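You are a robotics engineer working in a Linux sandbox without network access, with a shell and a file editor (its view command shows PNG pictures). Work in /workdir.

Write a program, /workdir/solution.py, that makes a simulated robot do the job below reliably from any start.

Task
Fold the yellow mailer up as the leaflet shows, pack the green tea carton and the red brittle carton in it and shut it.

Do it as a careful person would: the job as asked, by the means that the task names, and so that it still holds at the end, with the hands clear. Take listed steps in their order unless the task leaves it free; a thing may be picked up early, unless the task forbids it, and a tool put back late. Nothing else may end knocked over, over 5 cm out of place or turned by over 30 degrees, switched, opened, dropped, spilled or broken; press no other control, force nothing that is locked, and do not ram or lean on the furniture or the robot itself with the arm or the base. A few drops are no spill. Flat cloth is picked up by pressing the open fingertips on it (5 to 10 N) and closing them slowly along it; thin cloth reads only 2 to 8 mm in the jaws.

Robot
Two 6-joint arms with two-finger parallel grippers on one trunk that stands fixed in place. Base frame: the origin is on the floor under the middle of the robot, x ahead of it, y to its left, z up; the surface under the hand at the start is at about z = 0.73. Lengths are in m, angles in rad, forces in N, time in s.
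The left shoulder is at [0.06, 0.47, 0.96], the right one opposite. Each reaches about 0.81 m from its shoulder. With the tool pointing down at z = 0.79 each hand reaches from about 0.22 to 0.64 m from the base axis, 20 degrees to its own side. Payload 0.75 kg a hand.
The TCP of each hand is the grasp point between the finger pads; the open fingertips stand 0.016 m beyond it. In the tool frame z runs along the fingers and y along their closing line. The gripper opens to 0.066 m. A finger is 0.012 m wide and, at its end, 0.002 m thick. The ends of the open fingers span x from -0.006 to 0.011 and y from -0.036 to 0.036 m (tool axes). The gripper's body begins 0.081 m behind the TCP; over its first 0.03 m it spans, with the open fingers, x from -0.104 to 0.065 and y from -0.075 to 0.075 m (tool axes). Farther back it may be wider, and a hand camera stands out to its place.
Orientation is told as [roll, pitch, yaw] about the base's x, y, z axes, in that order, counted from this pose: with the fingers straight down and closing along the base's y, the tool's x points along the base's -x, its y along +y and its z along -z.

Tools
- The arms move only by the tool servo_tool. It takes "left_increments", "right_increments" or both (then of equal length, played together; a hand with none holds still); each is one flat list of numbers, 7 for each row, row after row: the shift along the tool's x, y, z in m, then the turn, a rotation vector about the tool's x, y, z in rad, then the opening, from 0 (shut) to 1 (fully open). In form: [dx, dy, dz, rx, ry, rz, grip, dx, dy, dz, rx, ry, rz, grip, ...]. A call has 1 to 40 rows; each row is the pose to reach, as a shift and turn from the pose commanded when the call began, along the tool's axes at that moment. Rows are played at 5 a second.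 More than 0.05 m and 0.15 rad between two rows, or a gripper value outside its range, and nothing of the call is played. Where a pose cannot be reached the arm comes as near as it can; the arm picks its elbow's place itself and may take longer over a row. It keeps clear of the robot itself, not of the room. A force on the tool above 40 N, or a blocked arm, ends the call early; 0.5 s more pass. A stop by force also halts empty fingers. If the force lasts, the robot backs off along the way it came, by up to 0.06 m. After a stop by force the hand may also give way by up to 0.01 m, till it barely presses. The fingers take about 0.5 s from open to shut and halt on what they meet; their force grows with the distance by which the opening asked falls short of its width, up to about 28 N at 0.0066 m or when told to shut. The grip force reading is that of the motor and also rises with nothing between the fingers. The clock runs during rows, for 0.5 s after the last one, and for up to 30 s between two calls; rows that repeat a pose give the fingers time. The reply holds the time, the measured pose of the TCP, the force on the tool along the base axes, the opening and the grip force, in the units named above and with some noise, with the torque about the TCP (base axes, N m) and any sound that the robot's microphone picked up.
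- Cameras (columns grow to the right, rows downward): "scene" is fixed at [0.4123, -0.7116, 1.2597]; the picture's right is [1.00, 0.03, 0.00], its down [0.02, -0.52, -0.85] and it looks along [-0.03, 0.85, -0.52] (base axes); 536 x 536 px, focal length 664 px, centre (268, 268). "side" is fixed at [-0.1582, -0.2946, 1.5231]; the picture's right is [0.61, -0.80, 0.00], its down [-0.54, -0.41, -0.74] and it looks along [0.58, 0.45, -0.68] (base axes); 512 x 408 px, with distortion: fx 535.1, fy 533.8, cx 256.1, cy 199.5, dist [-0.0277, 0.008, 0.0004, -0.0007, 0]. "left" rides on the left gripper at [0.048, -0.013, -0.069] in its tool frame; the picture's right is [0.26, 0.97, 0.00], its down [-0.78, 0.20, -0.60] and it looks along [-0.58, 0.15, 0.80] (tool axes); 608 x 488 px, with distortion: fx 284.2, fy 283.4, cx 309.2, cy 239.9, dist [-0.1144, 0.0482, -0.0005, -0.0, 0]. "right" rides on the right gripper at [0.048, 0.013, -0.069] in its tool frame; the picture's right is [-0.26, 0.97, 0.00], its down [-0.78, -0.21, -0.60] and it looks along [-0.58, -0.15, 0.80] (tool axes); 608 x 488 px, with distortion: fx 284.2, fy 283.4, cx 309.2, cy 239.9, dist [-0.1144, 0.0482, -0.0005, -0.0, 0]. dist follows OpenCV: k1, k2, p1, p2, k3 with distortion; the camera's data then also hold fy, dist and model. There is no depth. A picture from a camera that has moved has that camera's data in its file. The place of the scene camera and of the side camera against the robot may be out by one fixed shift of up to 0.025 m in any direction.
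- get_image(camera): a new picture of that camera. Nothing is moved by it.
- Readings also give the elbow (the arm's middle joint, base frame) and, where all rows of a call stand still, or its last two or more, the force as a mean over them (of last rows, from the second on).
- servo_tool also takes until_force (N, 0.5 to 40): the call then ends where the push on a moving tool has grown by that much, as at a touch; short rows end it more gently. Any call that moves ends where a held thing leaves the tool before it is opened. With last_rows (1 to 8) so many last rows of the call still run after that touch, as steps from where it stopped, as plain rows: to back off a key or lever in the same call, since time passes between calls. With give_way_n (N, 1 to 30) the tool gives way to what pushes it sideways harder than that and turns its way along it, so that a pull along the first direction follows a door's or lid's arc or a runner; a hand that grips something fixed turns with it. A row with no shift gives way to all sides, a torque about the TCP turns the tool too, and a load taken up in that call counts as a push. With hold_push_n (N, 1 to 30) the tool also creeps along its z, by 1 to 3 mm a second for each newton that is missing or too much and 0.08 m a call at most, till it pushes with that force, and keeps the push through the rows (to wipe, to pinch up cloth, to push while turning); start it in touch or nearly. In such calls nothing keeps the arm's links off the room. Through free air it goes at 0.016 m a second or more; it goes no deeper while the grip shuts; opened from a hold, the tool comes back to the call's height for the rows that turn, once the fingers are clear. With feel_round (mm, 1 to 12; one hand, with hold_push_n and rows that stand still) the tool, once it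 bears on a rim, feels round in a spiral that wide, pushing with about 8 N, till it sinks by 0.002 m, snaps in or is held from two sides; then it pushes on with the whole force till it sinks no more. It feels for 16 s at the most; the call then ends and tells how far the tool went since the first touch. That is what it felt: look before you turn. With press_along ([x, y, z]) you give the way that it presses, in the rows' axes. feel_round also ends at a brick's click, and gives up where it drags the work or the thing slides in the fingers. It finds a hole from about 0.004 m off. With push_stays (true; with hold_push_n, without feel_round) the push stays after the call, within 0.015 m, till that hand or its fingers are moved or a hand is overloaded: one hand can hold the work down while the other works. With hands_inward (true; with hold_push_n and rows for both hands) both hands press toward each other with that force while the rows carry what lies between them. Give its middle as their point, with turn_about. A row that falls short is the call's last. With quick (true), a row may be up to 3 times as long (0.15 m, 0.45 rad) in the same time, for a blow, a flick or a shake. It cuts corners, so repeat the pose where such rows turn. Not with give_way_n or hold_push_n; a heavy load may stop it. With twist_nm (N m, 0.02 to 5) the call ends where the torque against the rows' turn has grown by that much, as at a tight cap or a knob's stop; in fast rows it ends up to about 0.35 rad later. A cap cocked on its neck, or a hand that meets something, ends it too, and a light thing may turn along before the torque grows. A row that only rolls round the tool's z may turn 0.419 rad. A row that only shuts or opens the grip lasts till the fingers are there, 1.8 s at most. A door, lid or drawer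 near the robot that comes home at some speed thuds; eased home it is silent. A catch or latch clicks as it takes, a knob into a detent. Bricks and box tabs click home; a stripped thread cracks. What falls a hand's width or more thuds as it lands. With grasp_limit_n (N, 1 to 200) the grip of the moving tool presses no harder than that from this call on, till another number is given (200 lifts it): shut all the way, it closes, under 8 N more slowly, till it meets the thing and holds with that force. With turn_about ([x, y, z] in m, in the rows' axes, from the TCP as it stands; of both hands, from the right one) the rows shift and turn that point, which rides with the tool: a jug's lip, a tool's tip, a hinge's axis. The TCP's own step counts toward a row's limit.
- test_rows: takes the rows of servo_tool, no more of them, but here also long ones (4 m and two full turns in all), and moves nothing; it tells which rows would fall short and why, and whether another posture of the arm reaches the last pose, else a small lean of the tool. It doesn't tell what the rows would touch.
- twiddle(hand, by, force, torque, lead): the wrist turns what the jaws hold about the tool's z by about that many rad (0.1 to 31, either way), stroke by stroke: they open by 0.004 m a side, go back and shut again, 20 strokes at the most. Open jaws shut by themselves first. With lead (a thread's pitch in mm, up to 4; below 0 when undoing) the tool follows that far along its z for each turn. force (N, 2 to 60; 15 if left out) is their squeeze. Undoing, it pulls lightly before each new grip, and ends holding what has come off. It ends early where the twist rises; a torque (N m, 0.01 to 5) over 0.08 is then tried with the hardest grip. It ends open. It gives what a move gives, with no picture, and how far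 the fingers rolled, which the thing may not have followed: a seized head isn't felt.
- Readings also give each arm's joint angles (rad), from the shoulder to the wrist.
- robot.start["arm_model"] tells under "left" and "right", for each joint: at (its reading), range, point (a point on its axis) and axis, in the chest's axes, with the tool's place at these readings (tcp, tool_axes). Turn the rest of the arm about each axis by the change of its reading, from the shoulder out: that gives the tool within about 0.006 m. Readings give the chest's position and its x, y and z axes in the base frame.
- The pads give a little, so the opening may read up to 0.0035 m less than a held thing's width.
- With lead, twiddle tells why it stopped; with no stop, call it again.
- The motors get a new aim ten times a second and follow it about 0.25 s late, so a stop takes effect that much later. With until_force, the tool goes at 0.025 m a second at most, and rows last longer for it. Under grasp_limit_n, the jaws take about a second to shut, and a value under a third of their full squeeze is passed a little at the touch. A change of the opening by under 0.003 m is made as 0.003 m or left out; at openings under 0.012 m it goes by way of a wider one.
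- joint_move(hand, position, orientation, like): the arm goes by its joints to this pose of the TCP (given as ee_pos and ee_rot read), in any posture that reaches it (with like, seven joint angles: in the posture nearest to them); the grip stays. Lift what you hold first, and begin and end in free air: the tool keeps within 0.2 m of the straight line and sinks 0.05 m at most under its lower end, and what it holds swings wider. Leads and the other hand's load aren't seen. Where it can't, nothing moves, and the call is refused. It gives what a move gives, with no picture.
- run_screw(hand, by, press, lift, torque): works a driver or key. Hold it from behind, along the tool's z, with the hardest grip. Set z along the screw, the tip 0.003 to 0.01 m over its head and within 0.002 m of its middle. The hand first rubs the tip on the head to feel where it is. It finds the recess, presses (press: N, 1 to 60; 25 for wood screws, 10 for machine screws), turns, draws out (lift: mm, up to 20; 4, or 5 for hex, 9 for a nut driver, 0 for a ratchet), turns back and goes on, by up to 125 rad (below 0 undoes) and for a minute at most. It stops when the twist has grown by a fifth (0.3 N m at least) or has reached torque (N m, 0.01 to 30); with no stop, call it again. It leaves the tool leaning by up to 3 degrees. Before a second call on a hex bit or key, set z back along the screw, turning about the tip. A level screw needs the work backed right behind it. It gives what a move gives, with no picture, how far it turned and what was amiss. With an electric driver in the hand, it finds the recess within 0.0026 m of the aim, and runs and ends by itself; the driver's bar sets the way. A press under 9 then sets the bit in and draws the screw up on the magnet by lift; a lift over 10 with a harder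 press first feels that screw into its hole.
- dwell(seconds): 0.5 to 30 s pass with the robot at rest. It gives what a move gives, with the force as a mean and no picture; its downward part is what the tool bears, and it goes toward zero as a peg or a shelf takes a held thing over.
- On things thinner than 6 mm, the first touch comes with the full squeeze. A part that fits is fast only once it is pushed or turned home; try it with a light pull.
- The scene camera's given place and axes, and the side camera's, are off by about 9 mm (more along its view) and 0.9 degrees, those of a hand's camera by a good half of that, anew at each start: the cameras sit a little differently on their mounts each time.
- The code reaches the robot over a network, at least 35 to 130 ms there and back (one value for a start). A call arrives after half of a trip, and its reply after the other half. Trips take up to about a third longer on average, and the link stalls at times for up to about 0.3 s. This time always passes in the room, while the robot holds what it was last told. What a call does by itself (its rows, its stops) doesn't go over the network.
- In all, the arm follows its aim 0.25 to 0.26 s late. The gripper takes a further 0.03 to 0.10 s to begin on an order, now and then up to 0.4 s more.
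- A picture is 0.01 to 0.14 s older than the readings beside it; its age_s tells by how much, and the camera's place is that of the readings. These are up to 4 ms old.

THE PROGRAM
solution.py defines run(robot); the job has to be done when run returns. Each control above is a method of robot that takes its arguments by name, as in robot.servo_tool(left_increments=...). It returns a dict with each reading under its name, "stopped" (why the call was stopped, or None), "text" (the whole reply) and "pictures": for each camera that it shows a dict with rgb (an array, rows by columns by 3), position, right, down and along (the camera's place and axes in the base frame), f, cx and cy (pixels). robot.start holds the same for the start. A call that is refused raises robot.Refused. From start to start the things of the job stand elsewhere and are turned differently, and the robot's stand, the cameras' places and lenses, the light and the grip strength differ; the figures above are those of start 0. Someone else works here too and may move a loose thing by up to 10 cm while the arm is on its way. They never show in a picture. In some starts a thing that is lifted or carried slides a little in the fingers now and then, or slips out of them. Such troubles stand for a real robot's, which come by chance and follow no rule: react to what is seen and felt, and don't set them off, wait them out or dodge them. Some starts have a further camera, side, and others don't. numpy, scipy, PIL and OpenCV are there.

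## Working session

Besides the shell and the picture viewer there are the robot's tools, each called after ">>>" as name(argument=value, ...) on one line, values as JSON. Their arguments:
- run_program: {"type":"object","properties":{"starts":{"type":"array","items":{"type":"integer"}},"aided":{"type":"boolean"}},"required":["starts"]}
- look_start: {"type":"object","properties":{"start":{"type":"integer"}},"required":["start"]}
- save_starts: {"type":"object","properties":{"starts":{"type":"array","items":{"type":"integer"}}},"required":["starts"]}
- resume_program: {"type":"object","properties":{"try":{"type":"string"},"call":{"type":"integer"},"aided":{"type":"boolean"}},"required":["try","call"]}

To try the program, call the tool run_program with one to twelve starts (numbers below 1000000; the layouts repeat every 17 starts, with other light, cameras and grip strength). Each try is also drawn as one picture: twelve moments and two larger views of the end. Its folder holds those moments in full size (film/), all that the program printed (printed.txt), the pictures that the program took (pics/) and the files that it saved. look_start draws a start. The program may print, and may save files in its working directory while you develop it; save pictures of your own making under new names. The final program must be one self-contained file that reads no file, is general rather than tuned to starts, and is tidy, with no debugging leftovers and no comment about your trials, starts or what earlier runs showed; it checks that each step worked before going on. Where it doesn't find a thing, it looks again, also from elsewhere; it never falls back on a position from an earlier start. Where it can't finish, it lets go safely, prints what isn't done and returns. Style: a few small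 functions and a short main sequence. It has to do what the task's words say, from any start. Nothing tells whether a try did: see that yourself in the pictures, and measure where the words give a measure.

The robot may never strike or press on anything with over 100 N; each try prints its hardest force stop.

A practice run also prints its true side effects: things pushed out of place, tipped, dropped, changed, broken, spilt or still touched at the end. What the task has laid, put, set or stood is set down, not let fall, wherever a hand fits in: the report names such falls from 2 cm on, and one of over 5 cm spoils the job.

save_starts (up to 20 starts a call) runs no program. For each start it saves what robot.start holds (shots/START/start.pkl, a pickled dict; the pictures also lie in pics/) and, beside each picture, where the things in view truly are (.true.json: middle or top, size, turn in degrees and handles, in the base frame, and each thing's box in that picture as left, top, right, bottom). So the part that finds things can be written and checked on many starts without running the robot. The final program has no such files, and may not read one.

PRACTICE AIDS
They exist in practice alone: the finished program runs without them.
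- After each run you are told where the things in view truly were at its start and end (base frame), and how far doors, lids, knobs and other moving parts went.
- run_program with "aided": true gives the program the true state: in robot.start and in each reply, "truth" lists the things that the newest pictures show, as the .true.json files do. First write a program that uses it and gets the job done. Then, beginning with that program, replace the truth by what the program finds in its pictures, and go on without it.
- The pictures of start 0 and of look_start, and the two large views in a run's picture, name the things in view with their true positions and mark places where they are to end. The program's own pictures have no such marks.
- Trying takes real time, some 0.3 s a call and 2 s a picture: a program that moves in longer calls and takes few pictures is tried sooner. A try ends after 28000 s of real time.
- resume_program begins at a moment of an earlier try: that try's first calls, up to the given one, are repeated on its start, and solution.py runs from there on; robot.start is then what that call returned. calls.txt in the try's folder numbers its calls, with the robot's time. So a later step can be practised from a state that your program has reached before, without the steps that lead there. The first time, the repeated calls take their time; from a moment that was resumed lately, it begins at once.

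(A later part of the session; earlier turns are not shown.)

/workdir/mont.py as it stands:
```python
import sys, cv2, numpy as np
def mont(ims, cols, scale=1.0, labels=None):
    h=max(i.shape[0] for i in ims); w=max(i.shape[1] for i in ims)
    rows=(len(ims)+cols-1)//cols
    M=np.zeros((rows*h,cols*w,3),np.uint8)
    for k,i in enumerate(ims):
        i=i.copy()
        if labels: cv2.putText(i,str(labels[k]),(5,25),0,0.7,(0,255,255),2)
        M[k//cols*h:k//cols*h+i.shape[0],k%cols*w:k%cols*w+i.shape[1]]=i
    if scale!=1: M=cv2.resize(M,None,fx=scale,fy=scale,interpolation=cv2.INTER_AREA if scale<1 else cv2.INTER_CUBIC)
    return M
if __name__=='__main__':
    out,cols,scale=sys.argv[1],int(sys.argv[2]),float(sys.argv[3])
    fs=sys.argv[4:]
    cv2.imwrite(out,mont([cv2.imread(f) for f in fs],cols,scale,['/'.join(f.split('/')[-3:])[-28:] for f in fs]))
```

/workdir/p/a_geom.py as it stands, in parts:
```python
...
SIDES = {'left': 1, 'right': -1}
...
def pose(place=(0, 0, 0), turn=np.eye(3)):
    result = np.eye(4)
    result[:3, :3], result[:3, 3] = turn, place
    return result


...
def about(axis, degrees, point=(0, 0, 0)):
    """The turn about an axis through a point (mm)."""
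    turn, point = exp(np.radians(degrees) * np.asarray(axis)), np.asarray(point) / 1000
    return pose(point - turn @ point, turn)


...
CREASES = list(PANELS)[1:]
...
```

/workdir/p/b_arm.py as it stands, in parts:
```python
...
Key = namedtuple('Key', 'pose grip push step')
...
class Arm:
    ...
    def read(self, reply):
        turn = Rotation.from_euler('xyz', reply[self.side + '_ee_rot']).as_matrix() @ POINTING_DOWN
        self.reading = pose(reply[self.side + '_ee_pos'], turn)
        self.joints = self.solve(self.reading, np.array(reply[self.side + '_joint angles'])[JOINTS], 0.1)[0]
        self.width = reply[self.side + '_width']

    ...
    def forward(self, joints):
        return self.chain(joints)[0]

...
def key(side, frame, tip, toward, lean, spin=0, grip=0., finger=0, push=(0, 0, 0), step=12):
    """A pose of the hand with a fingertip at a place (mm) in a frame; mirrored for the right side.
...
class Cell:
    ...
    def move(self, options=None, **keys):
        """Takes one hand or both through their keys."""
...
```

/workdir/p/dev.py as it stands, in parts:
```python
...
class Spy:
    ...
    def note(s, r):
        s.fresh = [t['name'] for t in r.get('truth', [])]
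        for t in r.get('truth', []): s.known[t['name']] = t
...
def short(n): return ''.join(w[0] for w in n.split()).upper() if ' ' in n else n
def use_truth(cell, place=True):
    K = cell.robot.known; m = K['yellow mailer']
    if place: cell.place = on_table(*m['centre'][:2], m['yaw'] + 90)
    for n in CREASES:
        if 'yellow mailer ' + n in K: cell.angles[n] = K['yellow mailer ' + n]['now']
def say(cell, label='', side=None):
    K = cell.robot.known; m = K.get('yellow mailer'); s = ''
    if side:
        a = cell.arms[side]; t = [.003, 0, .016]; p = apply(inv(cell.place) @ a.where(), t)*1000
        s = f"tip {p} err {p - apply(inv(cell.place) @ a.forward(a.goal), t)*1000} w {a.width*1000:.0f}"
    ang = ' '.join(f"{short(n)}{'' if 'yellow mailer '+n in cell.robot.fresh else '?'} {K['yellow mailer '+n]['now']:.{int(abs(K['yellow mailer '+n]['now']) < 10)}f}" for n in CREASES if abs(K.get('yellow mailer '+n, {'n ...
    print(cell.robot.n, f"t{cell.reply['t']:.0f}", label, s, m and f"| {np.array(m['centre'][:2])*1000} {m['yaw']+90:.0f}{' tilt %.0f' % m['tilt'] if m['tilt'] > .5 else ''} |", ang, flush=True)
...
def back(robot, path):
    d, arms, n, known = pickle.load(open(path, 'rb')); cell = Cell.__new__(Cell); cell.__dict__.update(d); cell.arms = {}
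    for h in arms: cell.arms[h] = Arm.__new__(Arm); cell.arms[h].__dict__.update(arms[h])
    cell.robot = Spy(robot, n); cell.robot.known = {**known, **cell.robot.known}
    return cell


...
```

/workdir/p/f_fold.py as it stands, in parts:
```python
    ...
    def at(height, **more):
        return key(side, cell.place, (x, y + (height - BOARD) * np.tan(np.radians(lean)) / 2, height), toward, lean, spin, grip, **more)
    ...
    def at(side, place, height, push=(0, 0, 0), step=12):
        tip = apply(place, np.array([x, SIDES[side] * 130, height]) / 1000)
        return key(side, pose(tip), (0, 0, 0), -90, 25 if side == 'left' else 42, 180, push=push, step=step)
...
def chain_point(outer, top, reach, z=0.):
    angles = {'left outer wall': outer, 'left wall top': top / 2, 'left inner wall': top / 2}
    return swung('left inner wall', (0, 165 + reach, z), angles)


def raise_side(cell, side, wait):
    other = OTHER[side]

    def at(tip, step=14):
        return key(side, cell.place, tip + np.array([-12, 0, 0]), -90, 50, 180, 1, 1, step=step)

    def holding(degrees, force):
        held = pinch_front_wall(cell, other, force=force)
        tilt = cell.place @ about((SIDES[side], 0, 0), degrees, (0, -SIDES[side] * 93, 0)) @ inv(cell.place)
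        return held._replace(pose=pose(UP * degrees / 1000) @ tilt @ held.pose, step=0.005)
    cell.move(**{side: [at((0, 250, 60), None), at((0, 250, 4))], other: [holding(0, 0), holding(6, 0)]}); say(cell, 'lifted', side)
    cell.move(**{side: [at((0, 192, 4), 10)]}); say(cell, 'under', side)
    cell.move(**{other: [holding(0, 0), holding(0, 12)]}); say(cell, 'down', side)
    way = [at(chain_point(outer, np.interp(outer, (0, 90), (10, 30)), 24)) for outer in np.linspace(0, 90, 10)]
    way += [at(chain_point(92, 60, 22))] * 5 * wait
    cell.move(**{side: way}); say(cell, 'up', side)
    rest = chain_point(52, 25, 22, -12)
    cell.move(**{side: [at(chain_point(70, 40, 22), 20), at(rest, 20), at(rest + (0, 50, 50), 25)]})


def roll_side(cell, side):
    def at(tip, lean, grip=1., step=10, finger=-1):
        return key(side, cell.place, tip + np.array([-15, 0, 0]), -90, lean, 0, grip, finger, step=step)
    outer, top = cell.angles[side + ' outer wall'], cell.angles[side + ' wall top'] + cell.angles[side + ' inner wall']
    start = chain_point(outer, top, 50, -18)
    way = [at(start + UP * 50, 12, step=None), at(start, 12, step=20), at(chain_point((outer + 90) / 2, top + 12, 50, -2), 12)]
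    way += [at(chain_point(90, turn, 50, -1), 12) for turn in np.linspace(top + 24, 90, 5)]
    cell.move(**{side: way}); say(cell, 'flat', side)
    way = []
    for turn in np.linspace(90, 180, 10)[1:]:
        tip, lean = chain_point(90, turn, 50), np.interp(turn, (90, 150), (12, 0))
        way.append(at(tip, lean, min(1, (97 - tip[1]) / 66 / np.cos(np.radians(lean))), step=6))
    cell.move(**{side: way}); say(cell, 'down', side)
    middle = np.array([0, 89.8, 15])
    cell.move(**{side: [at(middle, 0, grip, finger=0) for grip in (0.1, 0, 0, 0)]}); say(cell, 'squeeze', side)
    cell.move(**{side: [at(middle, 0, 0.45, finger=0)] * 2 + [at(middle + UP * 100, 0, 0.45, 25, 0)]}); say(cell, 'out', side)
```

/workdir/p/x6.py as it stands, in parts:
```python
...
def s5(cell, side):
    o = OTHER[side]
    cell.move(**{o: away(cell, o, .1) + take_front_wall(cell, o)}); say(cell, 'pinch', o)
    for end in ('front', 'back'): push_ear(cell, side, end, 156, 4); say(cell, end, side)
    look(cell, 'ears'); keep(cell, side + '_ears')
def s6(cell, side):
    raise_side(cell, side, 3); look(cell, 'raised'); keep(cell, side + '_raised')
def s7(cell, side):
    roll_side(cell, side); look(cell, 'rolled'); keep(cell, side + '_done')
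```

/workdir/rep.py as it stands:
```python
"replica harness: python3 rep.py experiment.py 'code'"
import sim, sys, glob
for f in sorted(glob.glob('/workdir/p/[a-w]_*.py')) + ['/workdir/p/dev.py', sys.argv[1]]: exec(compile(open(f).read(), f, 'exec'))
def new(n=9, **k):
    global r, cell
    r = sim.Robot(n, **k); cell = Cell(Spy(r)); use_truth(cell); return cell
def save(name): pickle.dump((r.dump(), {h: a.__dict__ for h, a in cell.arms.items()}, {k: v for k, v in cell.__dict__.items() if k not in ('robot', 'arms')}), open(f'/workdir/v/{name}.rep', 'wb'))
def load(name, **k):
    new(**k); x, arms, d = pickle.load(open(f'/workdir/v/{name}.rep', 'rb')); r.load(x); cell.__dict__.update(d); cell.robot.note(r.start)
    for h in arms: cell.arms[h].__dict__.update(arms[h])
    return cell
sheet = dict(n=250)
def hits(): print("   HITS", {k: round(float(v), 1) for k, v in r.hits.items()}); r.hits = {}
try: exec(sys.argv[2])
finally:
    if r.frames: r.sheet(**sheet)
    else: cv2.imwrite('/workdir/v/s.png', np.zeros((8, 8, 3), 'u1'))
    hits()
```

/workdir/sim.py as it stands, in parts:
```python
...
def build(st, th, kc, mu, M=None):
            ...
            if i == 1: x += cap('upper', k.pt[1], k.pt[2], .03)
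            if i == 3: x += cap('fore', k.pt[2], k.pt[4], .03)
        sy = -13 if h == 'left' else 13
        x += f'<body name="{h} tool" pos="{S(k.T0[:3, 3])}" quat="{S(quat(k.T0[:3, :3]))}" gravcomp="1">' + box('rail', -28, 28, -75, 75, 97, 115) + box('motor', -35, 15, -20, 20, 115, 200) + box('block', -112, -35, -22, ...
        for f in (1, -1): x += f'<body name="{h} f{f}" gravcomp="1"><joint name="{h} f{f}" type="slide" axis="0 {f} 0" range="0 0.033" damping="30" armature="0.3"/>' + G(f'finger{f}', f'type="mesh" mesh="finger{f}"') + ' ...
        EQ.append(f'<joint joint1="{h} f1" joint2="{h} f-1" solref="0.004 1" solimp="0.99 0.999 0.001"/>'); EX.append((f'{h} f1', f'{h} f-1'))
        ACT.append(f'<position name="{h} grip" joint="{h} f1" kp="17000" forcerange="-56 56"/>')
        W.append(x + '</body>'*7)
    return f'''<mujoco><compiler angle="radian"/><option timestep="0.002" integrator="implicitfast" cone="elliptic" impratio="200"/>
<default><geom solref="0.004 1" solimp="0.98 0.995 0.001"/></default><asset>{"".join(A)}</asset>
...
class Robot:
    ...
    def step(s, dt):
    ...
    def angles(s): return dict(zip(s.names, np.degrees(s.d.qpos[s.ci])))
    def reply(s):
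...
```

```bash
cd /workdir && sed -i 's/impratio="200"/impratio="20" noslip_iterations="3"/' sim.py && python3 - <<'E'
s=open('/workdir/rep.py').read()
s=s.replace("sheet = dict","""def setup(place=(.367, .09, 0), latch=(), **ang):
    new(place=place); full = {short(n): n for n in CREASES}
    for h in latch:
        for n, a in (('outer wall', 90), ('wall top', 90), ('inner wall', 90), ('front ear', 90), ('back ear', 90)): ang.setdefault(short(h + ' ' + n), a)
        r.d.eq_active[r.m.equality(h + ' tab').id] = 1
    for k, a in ang.items():
        i = r.names.index(full[k]); r.d.qpos[r.ci[i]] = np.radians(a); r.rest[:, i] = np.radians(a)
    r.step(.5); cell.robot.note(r.reply()); use_truth(cell); r.hits = {}
sheet = dict""")
open('/workdir/rep.py','w').write(s)
E
time python3 rep.py p/x6.py "
setup(FW=84,BW=82,LLW=19,LFE=-8,RFE=-8); r.film(2); s5(cell,'left'); save('ears'); hits(); s6(cell,'left'); save('raised'); sheet.update(k=18,views=[(-160,35),(180,5)])" 2>&1| cut -c1-330
```

```text
1 t8 pinch tip [-56.4 -41.8  42.8] err [0.1 0.2 0.8] w 2 | [368.9  89.4] -1 | FW 88 BW 82 LFE -8.0 LLW 19 RFE -8.0
3 t21 ear over tip [-32.6  59.1  28.5] err [ 5.2  4.4 -0.5] w -2 | [369.5  88.9] -1 | FW 88 BW 75 lid -0.6 LFE 154 LLW 38 RFE -8.0
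4 t24 front tip [-20.2 192.6  90.7] err [ 0.  -0.1 -0.1] w -2 | [369.4  88.9] -1 | FW 88 BW 80 lid -1.8 LFE 90 LLW 20 RFE -8.0
6 t35 ear over tip [39.7 55.4 30.6] err [0.8 0.7 1. ] w -2 | [369.2  88.6] -1 | FW 88 BW 81 lid -1.7 LFE 90 LBE 150 LLW 20 RFE -8.0
7 t37 back tip [ 21.4 192.6  92.2] err [ 0.  -0.1 -0.1] w -2 | [369.3  88.5] -1 | FW 88 BW 81 lid -1.5 LFE 90 LBE 88 LLW 20 RFE -8.0
10 t37 ears  | [369.3  88.5] -1 | FW 88 BW 81 lid -1.5 LFE 90 LBE 88 LLW 20 RFE -8.0
   HITS {'front wall/right finger1': 27.5, 'front wall/right finger-1': 28.0, 'left front ear/left finger-1': 0.9, 'left front ear/left finger1': 2.3, 'left block/left lid wing': 1.5, 'left back ear/left finger-1': 0.8, 'left back ear/left finger1': 1.7}
11 t39 lifted tip [-12.  228.5  29.7] err [-0.  -0.   0.1] w 66 | [367.8  85.3] -1 tilt 5 | FW 86 BW 81 lid -1.7 LFE 90 LBE 88 LOW -0.9 LLW 20 RFE -8.0 ROW 1.9
12 t41 under tip [-11.7 171.1  29.5] err [ 0.3  0.6 -0.2] w 66 | [369.5  82.3] -1 tilt 5 | FW 85 BW 81 lid -1.6 LFE 90 LBE 88 LOW 5.5 LWT 3.7 LIW 3.3 LLW 20 RFE -8.0 ROW -1.0
13 t42 down tip [-11.8 170.8  29.4] err [ 0.2  0.3 -0.2] w 66 | [371.3  85.7] -2 | FW 88 BW 81 lid -1.5 LFE 90 LBE 88 LOW 7.0 LWT 5.0 LIW 4.5 LLW 20 RFE -8.0
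14 t50 up tip [ -9.3  47.1 110.9] err [2.7 0.  1.8] w 66 | [375.2  83.8] -3 | FW 87 BW 81 lid -1.5 LFE 90 LBE 88 LOW 85 LWT 40 LIW 29 LLW 20 RFE -8.0
18 t52 raised  | [375.5  84.2] -3 | FW 87 BW 81 lid -1.5 LFE 90 LBE 88 LOW 45 LWT 18 LIW 11 LLW 20 RFE -8.0
   HITS {'front wall/right finger1': 27.6, 'front wall/right finger-1': 29.7, 'left inner wall/left finger1': 2.1}
real	0m8.752s
user	0m8.860s
sys	0m0.074s
```

View /workdir/v/s.png

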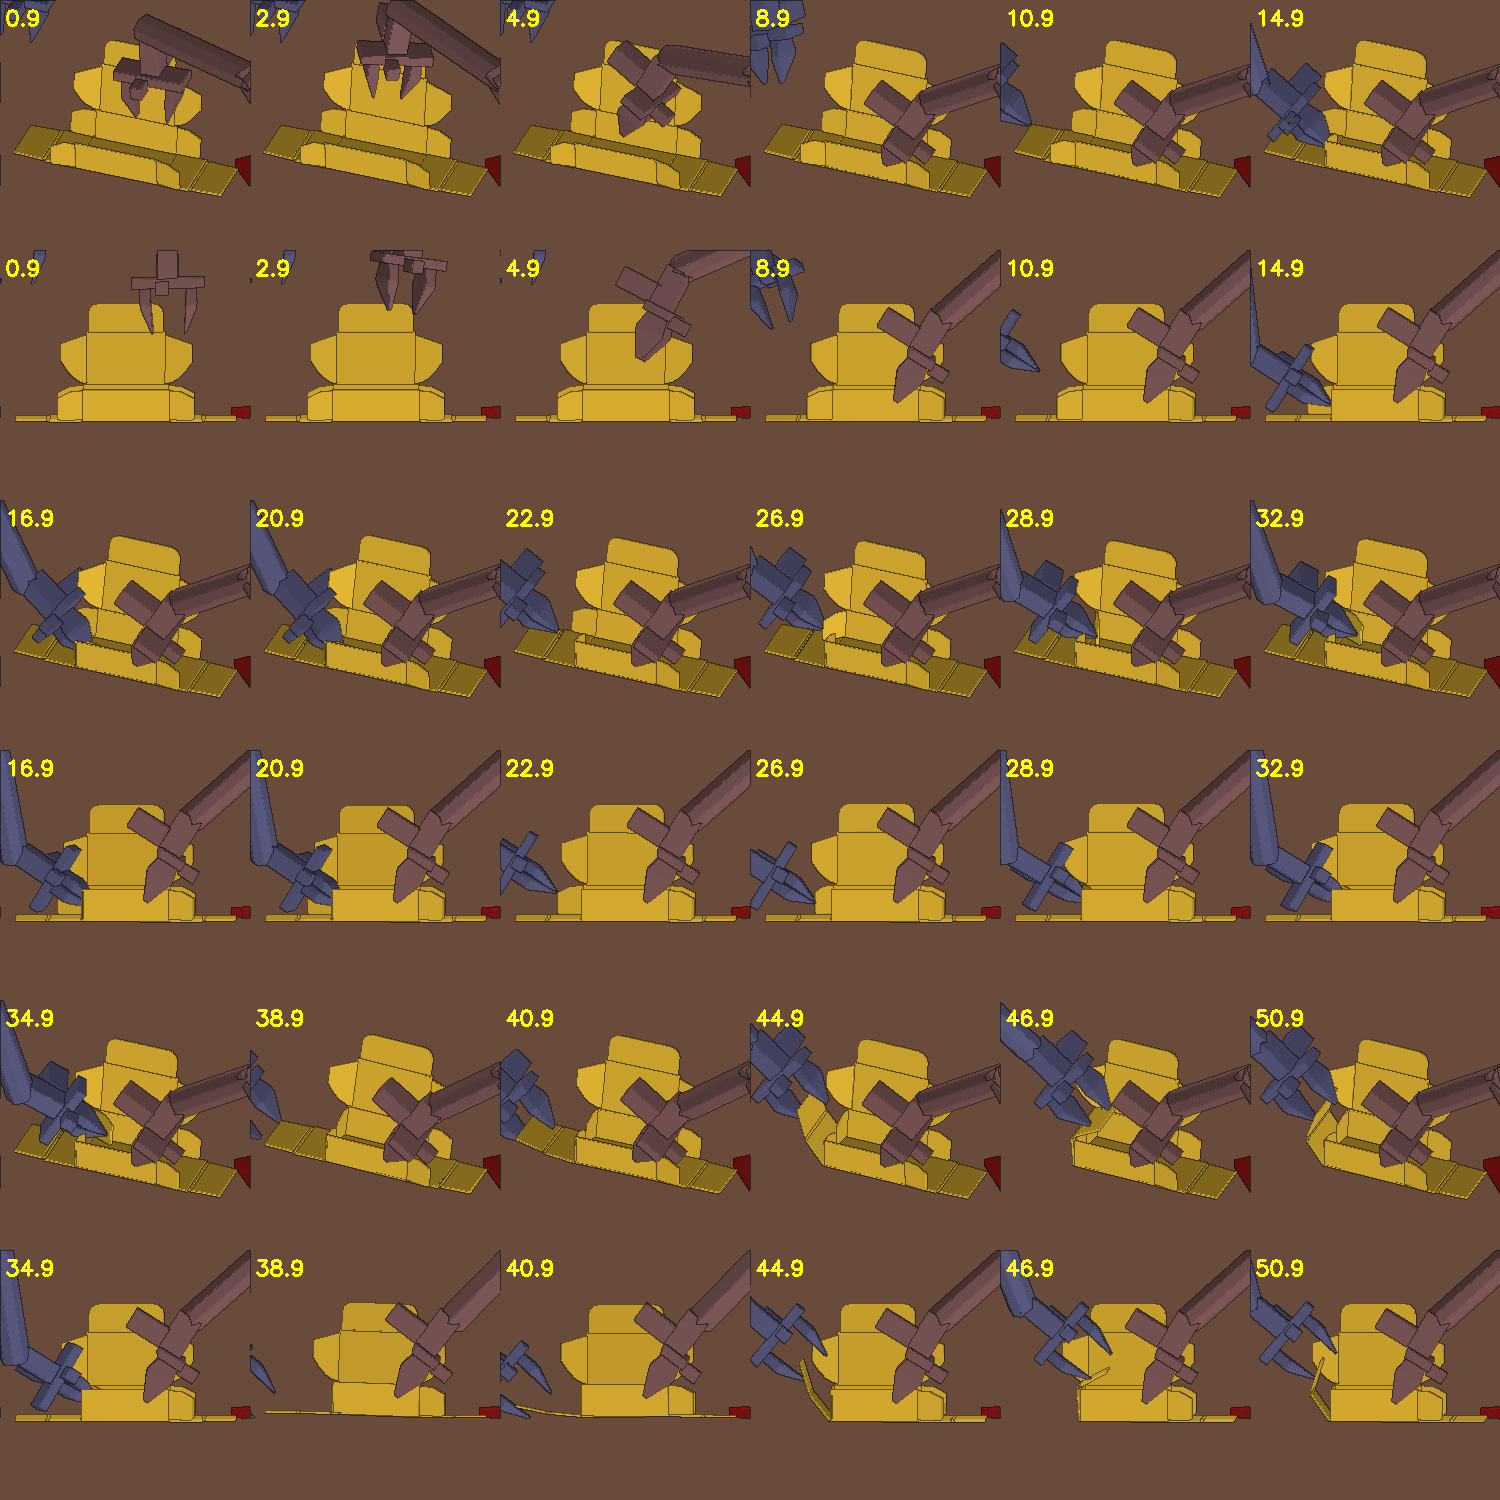

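```bash
cd /workdir && time python3 rep.py p/x6.py "
load('raised'); r.film(1.0); s7(cell,'left'); save('left'); r.frames=r.frames[4:]; sheet.update(k=12,views=[(180,5)],span=.2,n=280)" 2>&1| cut -c1-330
```

```text
2 t63 flat tip [-11.9  70.8  72.6] err [ 3.1 -0.5  6.1] w 66 | [376.5  82.9] -5 | FW 88 BW 81 lid -1.6 LFE 90 LBE 88 LOW 57 LWT 69 LIW 45 LLW 20 RFE -8.0
3 t66 down tip [13.2 95.3 44. ] err [28.2  3.7 27.6] w 36 | [387.6  68.1] -10 | FW 93 BW 82 LFE 86 LBE 89 LOW 24 LWT 122 LIW 4.7 LLW 19 RFE -8.0
4 t68 squeeze tip [13.9 94.7 43.9] err [28.9  4.9 28.9] w 36 | [388.1  67.6] -10 | FW 93 BW 82 LFE 86 LBE 89 LOW 24 LWT 123 LIW 2.8 LLW 19 RFE -8.0
5 t70 out tip [-13.8  91.1 114.9] err [ 1.2  1.3 -0.1] w 30 | [377.4  80.7] -3 | FW 87 BW 82 LFE 88 LBE 88 LOW 45 LWT 68 LIW 23 LLW 19 RFE -8.0
8 t70 rolled  | [377.4  80.7] -3 | FW 87 BW 82 LFE 88 LBE 88 LOW 45 LWT 68 LIW 23 LLW 19 RFE -8.0
   HITS {'front wall/right finger1': 33.7, 'front wall/right finger-1': 33.7, 'left inner wall/left finger1': 22.1, 'left inner wall/left finger-1': 38.5, 'left cam/left lid wing': 0.2, 'left front ear/left finger1': 23.4}
real	0m3.939s
user	0m4.080s
sys	0m0.064s
```

```bash
cd /workdir && python3 - <<'E'
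s=open('/workdir/p/f_fold.py').read()
s=s[:s.index('def roll_side')]+'''def roll_side(cell, side):
    def jaws(inner, outer, step=9, grip=None):
        inner, outer = np.array(inner[-2:]), np.array(outer[-2:])
        across = inner - outer
        lean = np.degrees(np.arctan2(across[1], -across[0]))
        tilt = about((0, -1, 0), np.interp(lean, (30, 55), (22, 8)))
        frame = cell.place @ pose(np.array([-8, *(inner + outer) / 2]) * (1, SIDES[side], 1) / 1000) @ tilt
        return key(side, frame, (0, 0, 0), -90, lean, 180, min(1, np.linalg.norm(across) / 66) if grip is None else grip, step=step)

    def leading(tip, step=12):
        return jaws(tip, tip + np.array([0, 38, -54]), step)
    outer, top = cell.angles[side + ' outer wall'], cell.angles[side + ' wall top'] + cell.angles[side + ' inner wall']
    start = chain_point(outer, top, 42, -16)
    way = [leading(start + (0, 30, 30), 25), leading(start, 20)]
    way += [leading(chain_point(*angles, 44, -1)) for angles in np.linspace((outer, top), (91, 42), 6)]
    cell.move(**{side: way}); say(cell, 'upright', side)
    way = [jaws(chain_point(90, turn, 46, -1), (95, np.interp(turn, (42, 90, 120, 150, 180), (50, 42, 31, 23, 20)))) for turn in np.linspace(50, 170, 13)]
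    cell.move(**{side: way}); say(cell, 'down', side)
    cell.move(**{side: [jaws((84, 20), (95, 20), grip=grip) for grip in (0.1, 0, 0, 0, 0)]}); say(cell, 'squeeze', side)
    cell.move(**{side: [jaws((84, 20), (95, 20), grip=0.4)] * 3}); say(cell, 'open', side)
    here = cell.arms[side].forward(cell.arms[side].goal)
    cell.move(**{side: [Key(here @ pose((0, 0, -0.09)), 0.4, np.zeros(3), 0.02)]}); say(cell, 'out', side)
'''
s=s.replace("""    way += [at(chain_point(92, 60, 22))] * 5 * wait
""","""    way += [at(chain_point(92, 45, 22))] * 5 * wait
""").replace("""    rest = chain_point(52, 25, 22, -12)
    cell.move(**{side: [at(chain_point(70, 40, 22), 20), at(rest, 20), at(rest + (0, 50, 50), 25)]})""","""    rest = chain_point(45, 15, 22, -12)
    cell.move(**{side: [at(chain_point(70, 30, 22), 20), at(rest, 20), at(rest + (0, 75, 25), 25)]})""")
open('/workdir/p/f_fold.py','w').write(s)
E
time python3 rep.py p/x6.py "
load('ears'); s6(cell,'left'); save('raised'); hits(); r.film(0.8); s7(cell,'left'); save('left'); sheet.update(k=12,views=[(180,5),(110,15)],span=.2,n=250)" 2>&1| cut -c1-330
```

```text
1 t39 lifted tip [-12.  228.5  29.7] err [-0.  -0.   0.1] w 66 | [368.  85.] -1 tilt 5 | FW 86 BW 81 lid -1.6 LFE 90 LBE 88 LOW -0.9 LLW 20 RFE -8.0 ROW 1.7
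2 t41 under tip [-11.7 171.1  29.5] err [ 0.3  0.6 -0.2] w 66 | [369.3  81.9] -1 tilt 4 | FW 86 BW 81 lid -1.6 LFE 90 LBE 88 LOW 5.9 LWT 4.0 LIW 3.6 LLW 20 RFE -8.0 ROW -1.6
3 t42 down tip [-11.8 170.8  29.4] err [ 0.2  0.3 -0.2] w 66 | [371.1  85.6] -2 | FW 88 BW 81 lid -1.5 LFE 90 LBE 88 LOW 7.0 LWT 5.0 LIW 4.5 LLW 20 RFE -8.0
4 t50 up tip [ -9.5  51.6 115.5] err [2.5 0.2 1.4] w 66 | [374.8  83.8] -3 | FW 87 BW 81 lid -1.5 LFE 90 LBE 88 LOW 83 LWT 35 LIW 25 LLW 20 RFE -8.0
8 t52 raised  | [375.   84.2] -3 | FW 87 BW 81 lid -1.5 LFE 90 LBE 88 LOW 44 LWT 15 LIW 9.8 LLW 20 RFE -8.0
   HITS {'front wall/right finger1': 26.8, 'front wall/right finger-1': 29.4, 'left inner wall/left finger1': 2.0}
9 t56 upright tip [-6.8 81.1 80.3] err [1.2 0.9 1. ] w 66 | [375.8  84.2] -3 | FW 87 BW 81 lid -1.5 LFE 90 LBE 88 LOW 84 LWT 30 LIW 23 LLW 20 RFE -8.0
10 t61 down tip [-4.7 85.1 25. ] err [ 3.3 -0.5  3.5] w 19 | [377.4  83.5] -4 | FW 87 BW 81 lid -1.5 LFE 89 LBE 89 LOW 88 LWT 85 LIW 82 LLW 20 RFE -8.0
   click left
11 t63 squeeze tip [-4.2 90.2 24.3] err [3.8 0.7 4.3] w 8 | [377.7  83.5] -4 | FW 87 BW 82 lid -1.5 LFE 89 LBE 89 LOW 89 LWT 91 LIW 90 LLW 20 RFE -8.0
12 t64 open tip [-6.5 89.2 21. ] err [ 1.5 -0.3  1. ] w 26 | [377.5  83.7] -3 | FW 87 BW 81 lid -1.4 LFE 89 LBE 89 LOW 89 LWT 90 LIW 89 LLW 20 RFE -8.0
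13 t66 out tip [-41.7  89.5 103.4] err [ 0.  -0.  -0.1] w 26 | [377.5  83.8] -3 | FW 87 BW 81 lid -1.4 LFE 89 LBE 89 LOW 89 LWT 90 LIW 89 LLW 20 RFE -8.0
16 t66 rolled  | [377.5  83.8] -3 | FW 87 BW 81 lid -1.4 LFE 89 LBE 89 LOW 89 LWT 90 LIW 89 LLW 20 RFE -8.0
   HITS {'front wall/right finger1': 28.7, 'front wall/right finger-1': 31.1, 'left inner wall/left finger-1': 27.7, 'left outer wall/left finger1': 29.1}
real	0m6.028s
user	0m6.068s
sys	0m0.100s
```

```bash
cd /workdir && cat >> p/x6.py <<'E'
def run(robot):
    cell = back(robot, '/workdir/runs/025_start9/walls.state'); cell.angles['back wall'] = 82; cell.robot.known['yellow mailer back wall']['now'] = 82
    s5(cell, 'left'); s6(cell, 'left'); assert cell.angles['left outer wall'] > 30; s7(cell, 'left')
E
./mkp p/x6.py
```

```text
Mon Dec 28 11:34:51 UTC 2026
```

>>> resume_program(try="025_start9", call=64, aided=true)

```text
start 9: the program crashed; ended at 195 s after 19 calls; force stops 0; side effects: gift box front is still touched; gift box left inner is still touched; picture: runs/026_start9/film.png
truly, at the start (base frame, m): yellow mailer middle [0.336, 0.109, 0.731], turned -79.0 degrees; green tea carton middle [0.443, 0.508, 0.739], turned 117.0 degrees; yellow mailer inside top [0.34, 0.11, 0.733], turned -79.0 degrees; red brittle carton middle [0.402, -0.184, 0.738], turned 43.0 degrees; yellow mailer right front ear middle [0.272, -0.02, 0.731], turned to -0.0 degrees (shut 90.0, open 0.0); yellow mailer right outer wall middle [0.361, -0.014, 0.731], turned to -0.0 degrees (shut 90.0, open 0.0); yellow mailer front wall middle [0.249, 0.093, 0.731], turned to 0.0 degrees (shut 90.0, open 0.0); yellow mailer right wall top middle [0.367, -0.049, 0.731], turned to 0.0 degrees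 (shut 90.0, open 0.0); yellow mailer right inner wall middle [0.374, -0.084, 0.731], turned to 0.0 degrees (shut 90.0, open 0.0); yellow mailer right back ear middle [0.444, 0.013, 0.731], turned to 0.0 degrees (shut 90.0, open 0.0); yellow mailer back wall middle [0.424, 0.127, 0.731], turned to -0.0 degrees (shut 90.0, open 0.0); yellow mailer left front ear middle [0.228, 0.206, 0.731], turned to -0.0 degrees (shut 90.0, open 0.0); yellow mailer left inner wall middle [0.299, 0.303, 0.731], turned to 0.0 degrees (shut 90.0, open 0.0); yellow mailer left outer wall middle [0.312, 0.233, 0.731], turned to -0.0 degrees (shut 90.0, open 0.0); yellow mailer left wall top middle [0.305, 0.268, 0.731], turned to 0.0 degrees (shut 90.0, open 0.0); yellow mailer right lid wing middle [0.53, 0.039, 0.731], turned to 0.0 degrees (shut 90.0, open 0.0)
truly, at the end (base frame, m): yellow mailer middle [0.339, 0.1, 0.731], turned -86.0 degrees; green tea carton middle [0.443, 0.508, 0.739], turned 117.0 degrees; yellow mailer inside top [0.343, 0.101, 0.733], turned -86.0 degrees; red brittle carton middle [0.402, -0.184, 0.738], turned 43.0 degrees; yellow mailer left wall top middle [0.334, 0.191, 0.8], turned to 27.1 degrees (shut 90.0, open 0.0); yellow mailer left inner wall middle [0.335, 0.169, 0.827], turned to 12.6 degrees (shut 90.0, open 0.0); yellow mailer front wall middle [0.283, 0.097, 0.764], turned to 89.9 degrees (shut 90.0, open 0.0); yellow mailer left outer wall middle [0.334, 0.193, 0.764], turned to 90.4 degrees (shut 90.0, open 0.0); yellow mailer left front ear middle [0.302, 0.188, 0.763], turned to 90.1 degrees (shut 90.0, open 0.0); yellow mailer right front ear middle [0.286, -0.018, 0.763], turned to -8.4 degrees (shut 90.0, open 0.0); yellow mailer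 left back ear middle [0.388, 0.192, 0.771], turned to 92.4 degrees (shut 90.0, open 0.0); yellow mailer right outer wall middle [0.347, -0.025, 0.732], turned to 0.6 degrees (shut 90.0, open 0.0); yellow mailer left lid wing middle [0.453, 0.212, 0.834], turned to 18.9 degrees (shut 90.0, open 0.0); yellow mailer right wall top middle [0.349, -0.061, 0.732], turned to 1.2 degrees (shut 90.0, open 0.0); yellow mailer back wall middle [0.415, 0.105, 0.758], turned to 54.2 degrees (shut 90.0, open 0.0); yellow mailer right back ear middle [0.421, -0.01, 0.757], turned to -0.9 degrees (shut 90.0, open 0.0)
truly, parts that move: yellow mailer right front ear turns from 90 (shut) to 0 (open) degrees: -0 at the start, -23.2 to 0.9 on the way, -8.4 at the end; yellow mailer right outer wall turns from 90 (shut) to 0 (open) degrees: -0 at the start, -0 to 2.4 on the way, 0.6 at the end; yellow mailer front wall turns from 90 (shut) to 0 (open) degrees: 0 at the start, 0 to 145 on the way, 89.9 at the end; yellow mailer right wall top turns from 90 (shut) to 0 (open) degrees: 0 at the start, -0.4 to 2.1 on the way, 1.2 at the end; yellow mailer right inner wall turns from 90 (shut) to 0 (open) degrees: 0 at the start, 0 to 1.3 on the way, 1.3 at the end; yellow mailer right back ear turns from 90 (shut) to 0 (open) degrees: 0 at the start, -14.4 to 1.2 on the way, -0.9 at the end; yellow mailer back wall turns from 90 (shut) to 0 (open) degrees: -0 at the start, -0 to 143.1 on the way, 54.2 at the end; yellow mailer left front ear turns from 90 (shut) to 0 (open) degrees: -0 at the start, -23.2 to 153.4 on the way, 90.1 at the end
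358.  92.] -5 | FW 91 BW 94 lid 0.9 LFE 89 LBE 36 LWT 0.6 LLW 22 RFE -8.4 RBE -0.9 ROW 0.7
71 t175 back tip [ 22.1 191.7  93.4] err [ 0.9 -1.1  1.4] w 0 | [344. 104.] 4 | FW 90 BW 81 lid? 0.9 LFE 89 LBE 18 LWT 0.6 LLW 19 RFE -8.4 RBE -0.9 ROW 0.5
74 t175 ears  | [344. 104.] 4 | FW 90 BW 81 lid? 0.9 LFE 89 LBE 18 LWT 0.6 LLW 19 RFE -8.4 RBE -0.9 ROW 0.5
STATE left_ears at call 74
75 t177 lifted tip [-10.4 225.4  32.3] err [ 1.6 -3.1  2.7] w 66 | [339. 102.] 5 tilt 6 | FW 89 BW 80 LFE 89 LBE 18 LWT 0.6 LLW? 19 RFE -8.4 RBE -0.9 ROW 2.4 RWT 2.1
76 t179 under tip [-11.6 168.3  31.4] err [ 0.4 -2.2  1.8] w 66 | [339. 102.] 4 tilt 6 | FW 89 BW 80 LFE 89 LBE 18 LWT 0.6 LLW? 19 RFE -8.4 RBE -0.9 ROW 2.4 RWT 2.1
77 t181 down tip [-10.9 168.3  31.2] err [ 1.1 -2.2  1.6] w 66 | [339. 100.] 4 | FW 90 BW 77 LFE 89 LBE 18 LOW 6.8 LWT 5.7 LIW 5.1 LLW 19 RFE -8.4 RBE -0.9 ROW 0.6 RWT 1.2
78 t188 up tip [ -9.5  53.1 115.2] err [2.5 1.7 1.1] w 66 | [339. 100.] 4 | FW 90 BW 41 LFE 90 LBE 91 LOW 90 LWT 24 LIW 12 LLW 19 RFE -8.4 RBE -0.9 ROW 0.6 RWT 1.2
82 t191 raised  | [339. 100.] 4 | FW 90 BW 54 LFE 89 LBE 57 LOW 45 LWT 9.8 LIW 1.4 LLW? 19 RFE -8.4 RBE -0.9 ROW 0.6 RWT 1.2 RIW 1.3
STATE left_raised at call 82
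83 t195 upright tip [-8.1 82.1 80.6] err [-0.1  1.8  1.2] w 66 | [339. 100.] 4 | FW 90 BW 54 LFE 90 LBE 92 LOW 90 LWT 27 LIW 13 LLW 19 RFE -8.4 RBE -0.9 ROW 0.6 RWT 1.2 RIW? 1.3
Traceback (most recent call last):
  File "solution.py", line 544, in run
    s5(cell, 'left'); s6(cell, 'left'); assert cell.angles['left outer wall'] > 30; s7(cell, 'left')
                                                                                    ~~^^^^^^^^^^^^^^
  File "solution.py", line 541, in s7
    roll_side(cell, side); look(cell, 'rolled'); keep(cell, side + '_done')
    ~~~~~~~~~^^^^^^^^^^^^
  File "solution.py", line 454, in roll_side
    cell.move(**{side: way}); say(cell, 'down', side)
    ~~~~~~~~~^^^^^^^^^^^^^^^
  File "solution.py", line 266, in move
    routes = {side: self.arms[side].route(way) for side, way in keys.items()}
                    ~~~~~~~~~~~~~~~~~~~~~^^^^^
  File "solution.py", line 209, in route
    raise Trouble(f'the {self.side} hand cannot reach {key.pose[:3, 3].round(3)}')
<run_path>.Trouble: the left hand cannot reach [0.3 0.2 0.8]
```

```bash
cd /workdir && ls && wc -l p/*.py && cat runs/026_start9/printed.txt | head -120
```

```text
__pycache__
an1.py
an2.py
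an3.py
an4.py
an5.py
an6.py
an7.py
an8.py
clear.py
fits.pkl
flat.py
geo.py
last
mk
mkp
mont.py
p
pics
rep.py
runs
shots
sim.py
solution.py
src
start0
t1.py
t2.py
v
  112 p/a_geom.py
  167 p/b_arm.py
   50 p/dev.py
  179 p/f_fold.py
   24 p/x1.py
   17 p/x2.py
   22 p/x3.py
   31 p/x4.py
   20 p/x5.py
   36 p/x6.py
   32 p/x7.py
  690 total
65 t147 pinch tip [-57.9 -40.3  43.5] err [-1.4  1.7  1.5] w 2 | [360.  97.] -3 | FW 89 BW 80 lid 1.1 LFE? -8.4 LBE -0.9 LLW 19 RFE -8.4 RBE -0.9
67 t160 ear over tip [-34.   54.9  29.6] err [3.9 0.2 0.6] w 0 | [360.  97.] -3 | FW 89 BW 80 lid? 1.1 LFE 153 LBE -0.9 LLW 19 RFE -8.4 RBE -0.9
68 t162 front tip [-17.9 190.5  91.5] err [ 2.4 -2.2  0.6] w 0 | [360.  97.] -3 | FW 89 BW 80 lid? 1.1 LFE 89 LBE -0.9 LLW 19 RFE -8.4 RBE -0.9
70 t173 ear over tip [64.7 81.2 33.5] err [25.9 26.5  3.9] w 0 | [358.  92.] -5 | FW 91 BW 94 lid 0.9 LFE 89 LBE 36 LWT 0.6 LLW 22 RFE -8.4 RBE -0.9 ROW 0.7
71 t175 back tip [ 22.1 191.7  93.4] err [ 0.9 -1.1  1.4] w 0 | [344. 104.] 4 | FW 90 BW 81 lid? 0.9 LFE 89 LBE 18 LWT 0.6 LLW 19 RFE -8.4 RBE -0.9 ROW 0.5
74 t175 ears  | [344. 104.] 4 | FW 90 BW 81 lid? 0.9 LFE 89 LBE 18 LWT 0.6 LLW 19 RFE -8.4 RBE -0.9 ROW 0.5
STATE left_ears at call 74
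75 t177 lifted tip [-10.4 225.4  32.3] err [ 1.6 -3.1  2.7] w 66 | [339. 102.] 5 tilt 6 | FW 89 BW 80 LFE 89 LBE 18 LWT 0.6 LLW? 19 RFE -8.4 RBE -0.9 ROW 2.4 RWT 2.1
76 t179 under tip [-11.6 168.3  31.4] err [ 0.4 -2.2  1.8] w 66 | [339. 102.] 4 tilt 6 | FW 89 BW 80 LFE 89 LBE 18 LWT 0.6 LLW? 19 RFE -8.4 RBE -0.9 ROW 2.4 RWT 2.1
77 t181 down tip [-10.9 168.3  31.2] err [ 1.1 -2.2  1.6] w 66 | [339. 100.] 4 | FW 90 BW 77 LFE 89 LBE 18 LOW 6.8 LWT 5.7 LIW 5.1 LLW 19 RFE -8.4 RBE -0.9 ROW 0.6 RWT 1.2
78 t188 up tip [ -9.5  53.1 115.2] err [2.5 1.7 1.1] w 66 | [339. 100.] 4 | FW 90 BW 41 LFE 90 LBE 91 LOW 90 LWT 24 LIW 12 LLW 19 RFE -8.4 RBE -0.9 ROW 0.6 RWT 1.2
82 t191 raised  | [339. 100.] 4 | FW 90 BW 54 LFE 89 LBE 57 LOW 45 LWT 9.8 LIW 1.4 LLW? 19 RFE -8.4 RBE -0.9 ROW 0.6 RWT 1.2 RIW 1.3
STATE left_raised at call 82
83 t195 upright tip [-8.1 82.1 80.6] err [-0.1  1.8  1.2] w 66 | [339. 100.] 4 | FW 90 BW 54 LFE 90 LBE 92 LOW 90 LWT 27 LIW 13 LLW 19 RFE -8.4 RBE -0.9 ROW 0.6 RWT 1.2 RIW? 1.3
Traceback (most recent call last):
  File "solution.py", line 544, in run
    s5(cell, 'left'); s6(cell, 'left'); assert cell.angles['left outer wall'] > 30; s7(cell, 'left')
                                                                                    ~~^^^^^^^^^^^^^^
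  File "solution.py", line 541, in s7
    roll_side(cell, side); look(cell, 'rolled'); keep(cell, side + '_done')
    ~~~~~~~~~^^^^^^^^^^^^
  File "solution.py", line 454, in roll_side
    cell.move(**{side: way}); say(cell, 'down', side)
    ~~~~~~~~~^^^^^^^^^^^^^^^
  File "solution.py", line 266, in move
    routes = {side: self.arms[side].route(way) for side, way in keys.items()}
                    ~~~~~~~~~~~~~~~~~~~~~^^^^^
  File "solution.py", line 209, in route
    raise Trouble(f'the {self.side} hand cannot reach {key.pose[:3, 3].round(3)}')
<run_path>.Trouble: the left hand cannot reach [0.3 0.2 0.8]
```

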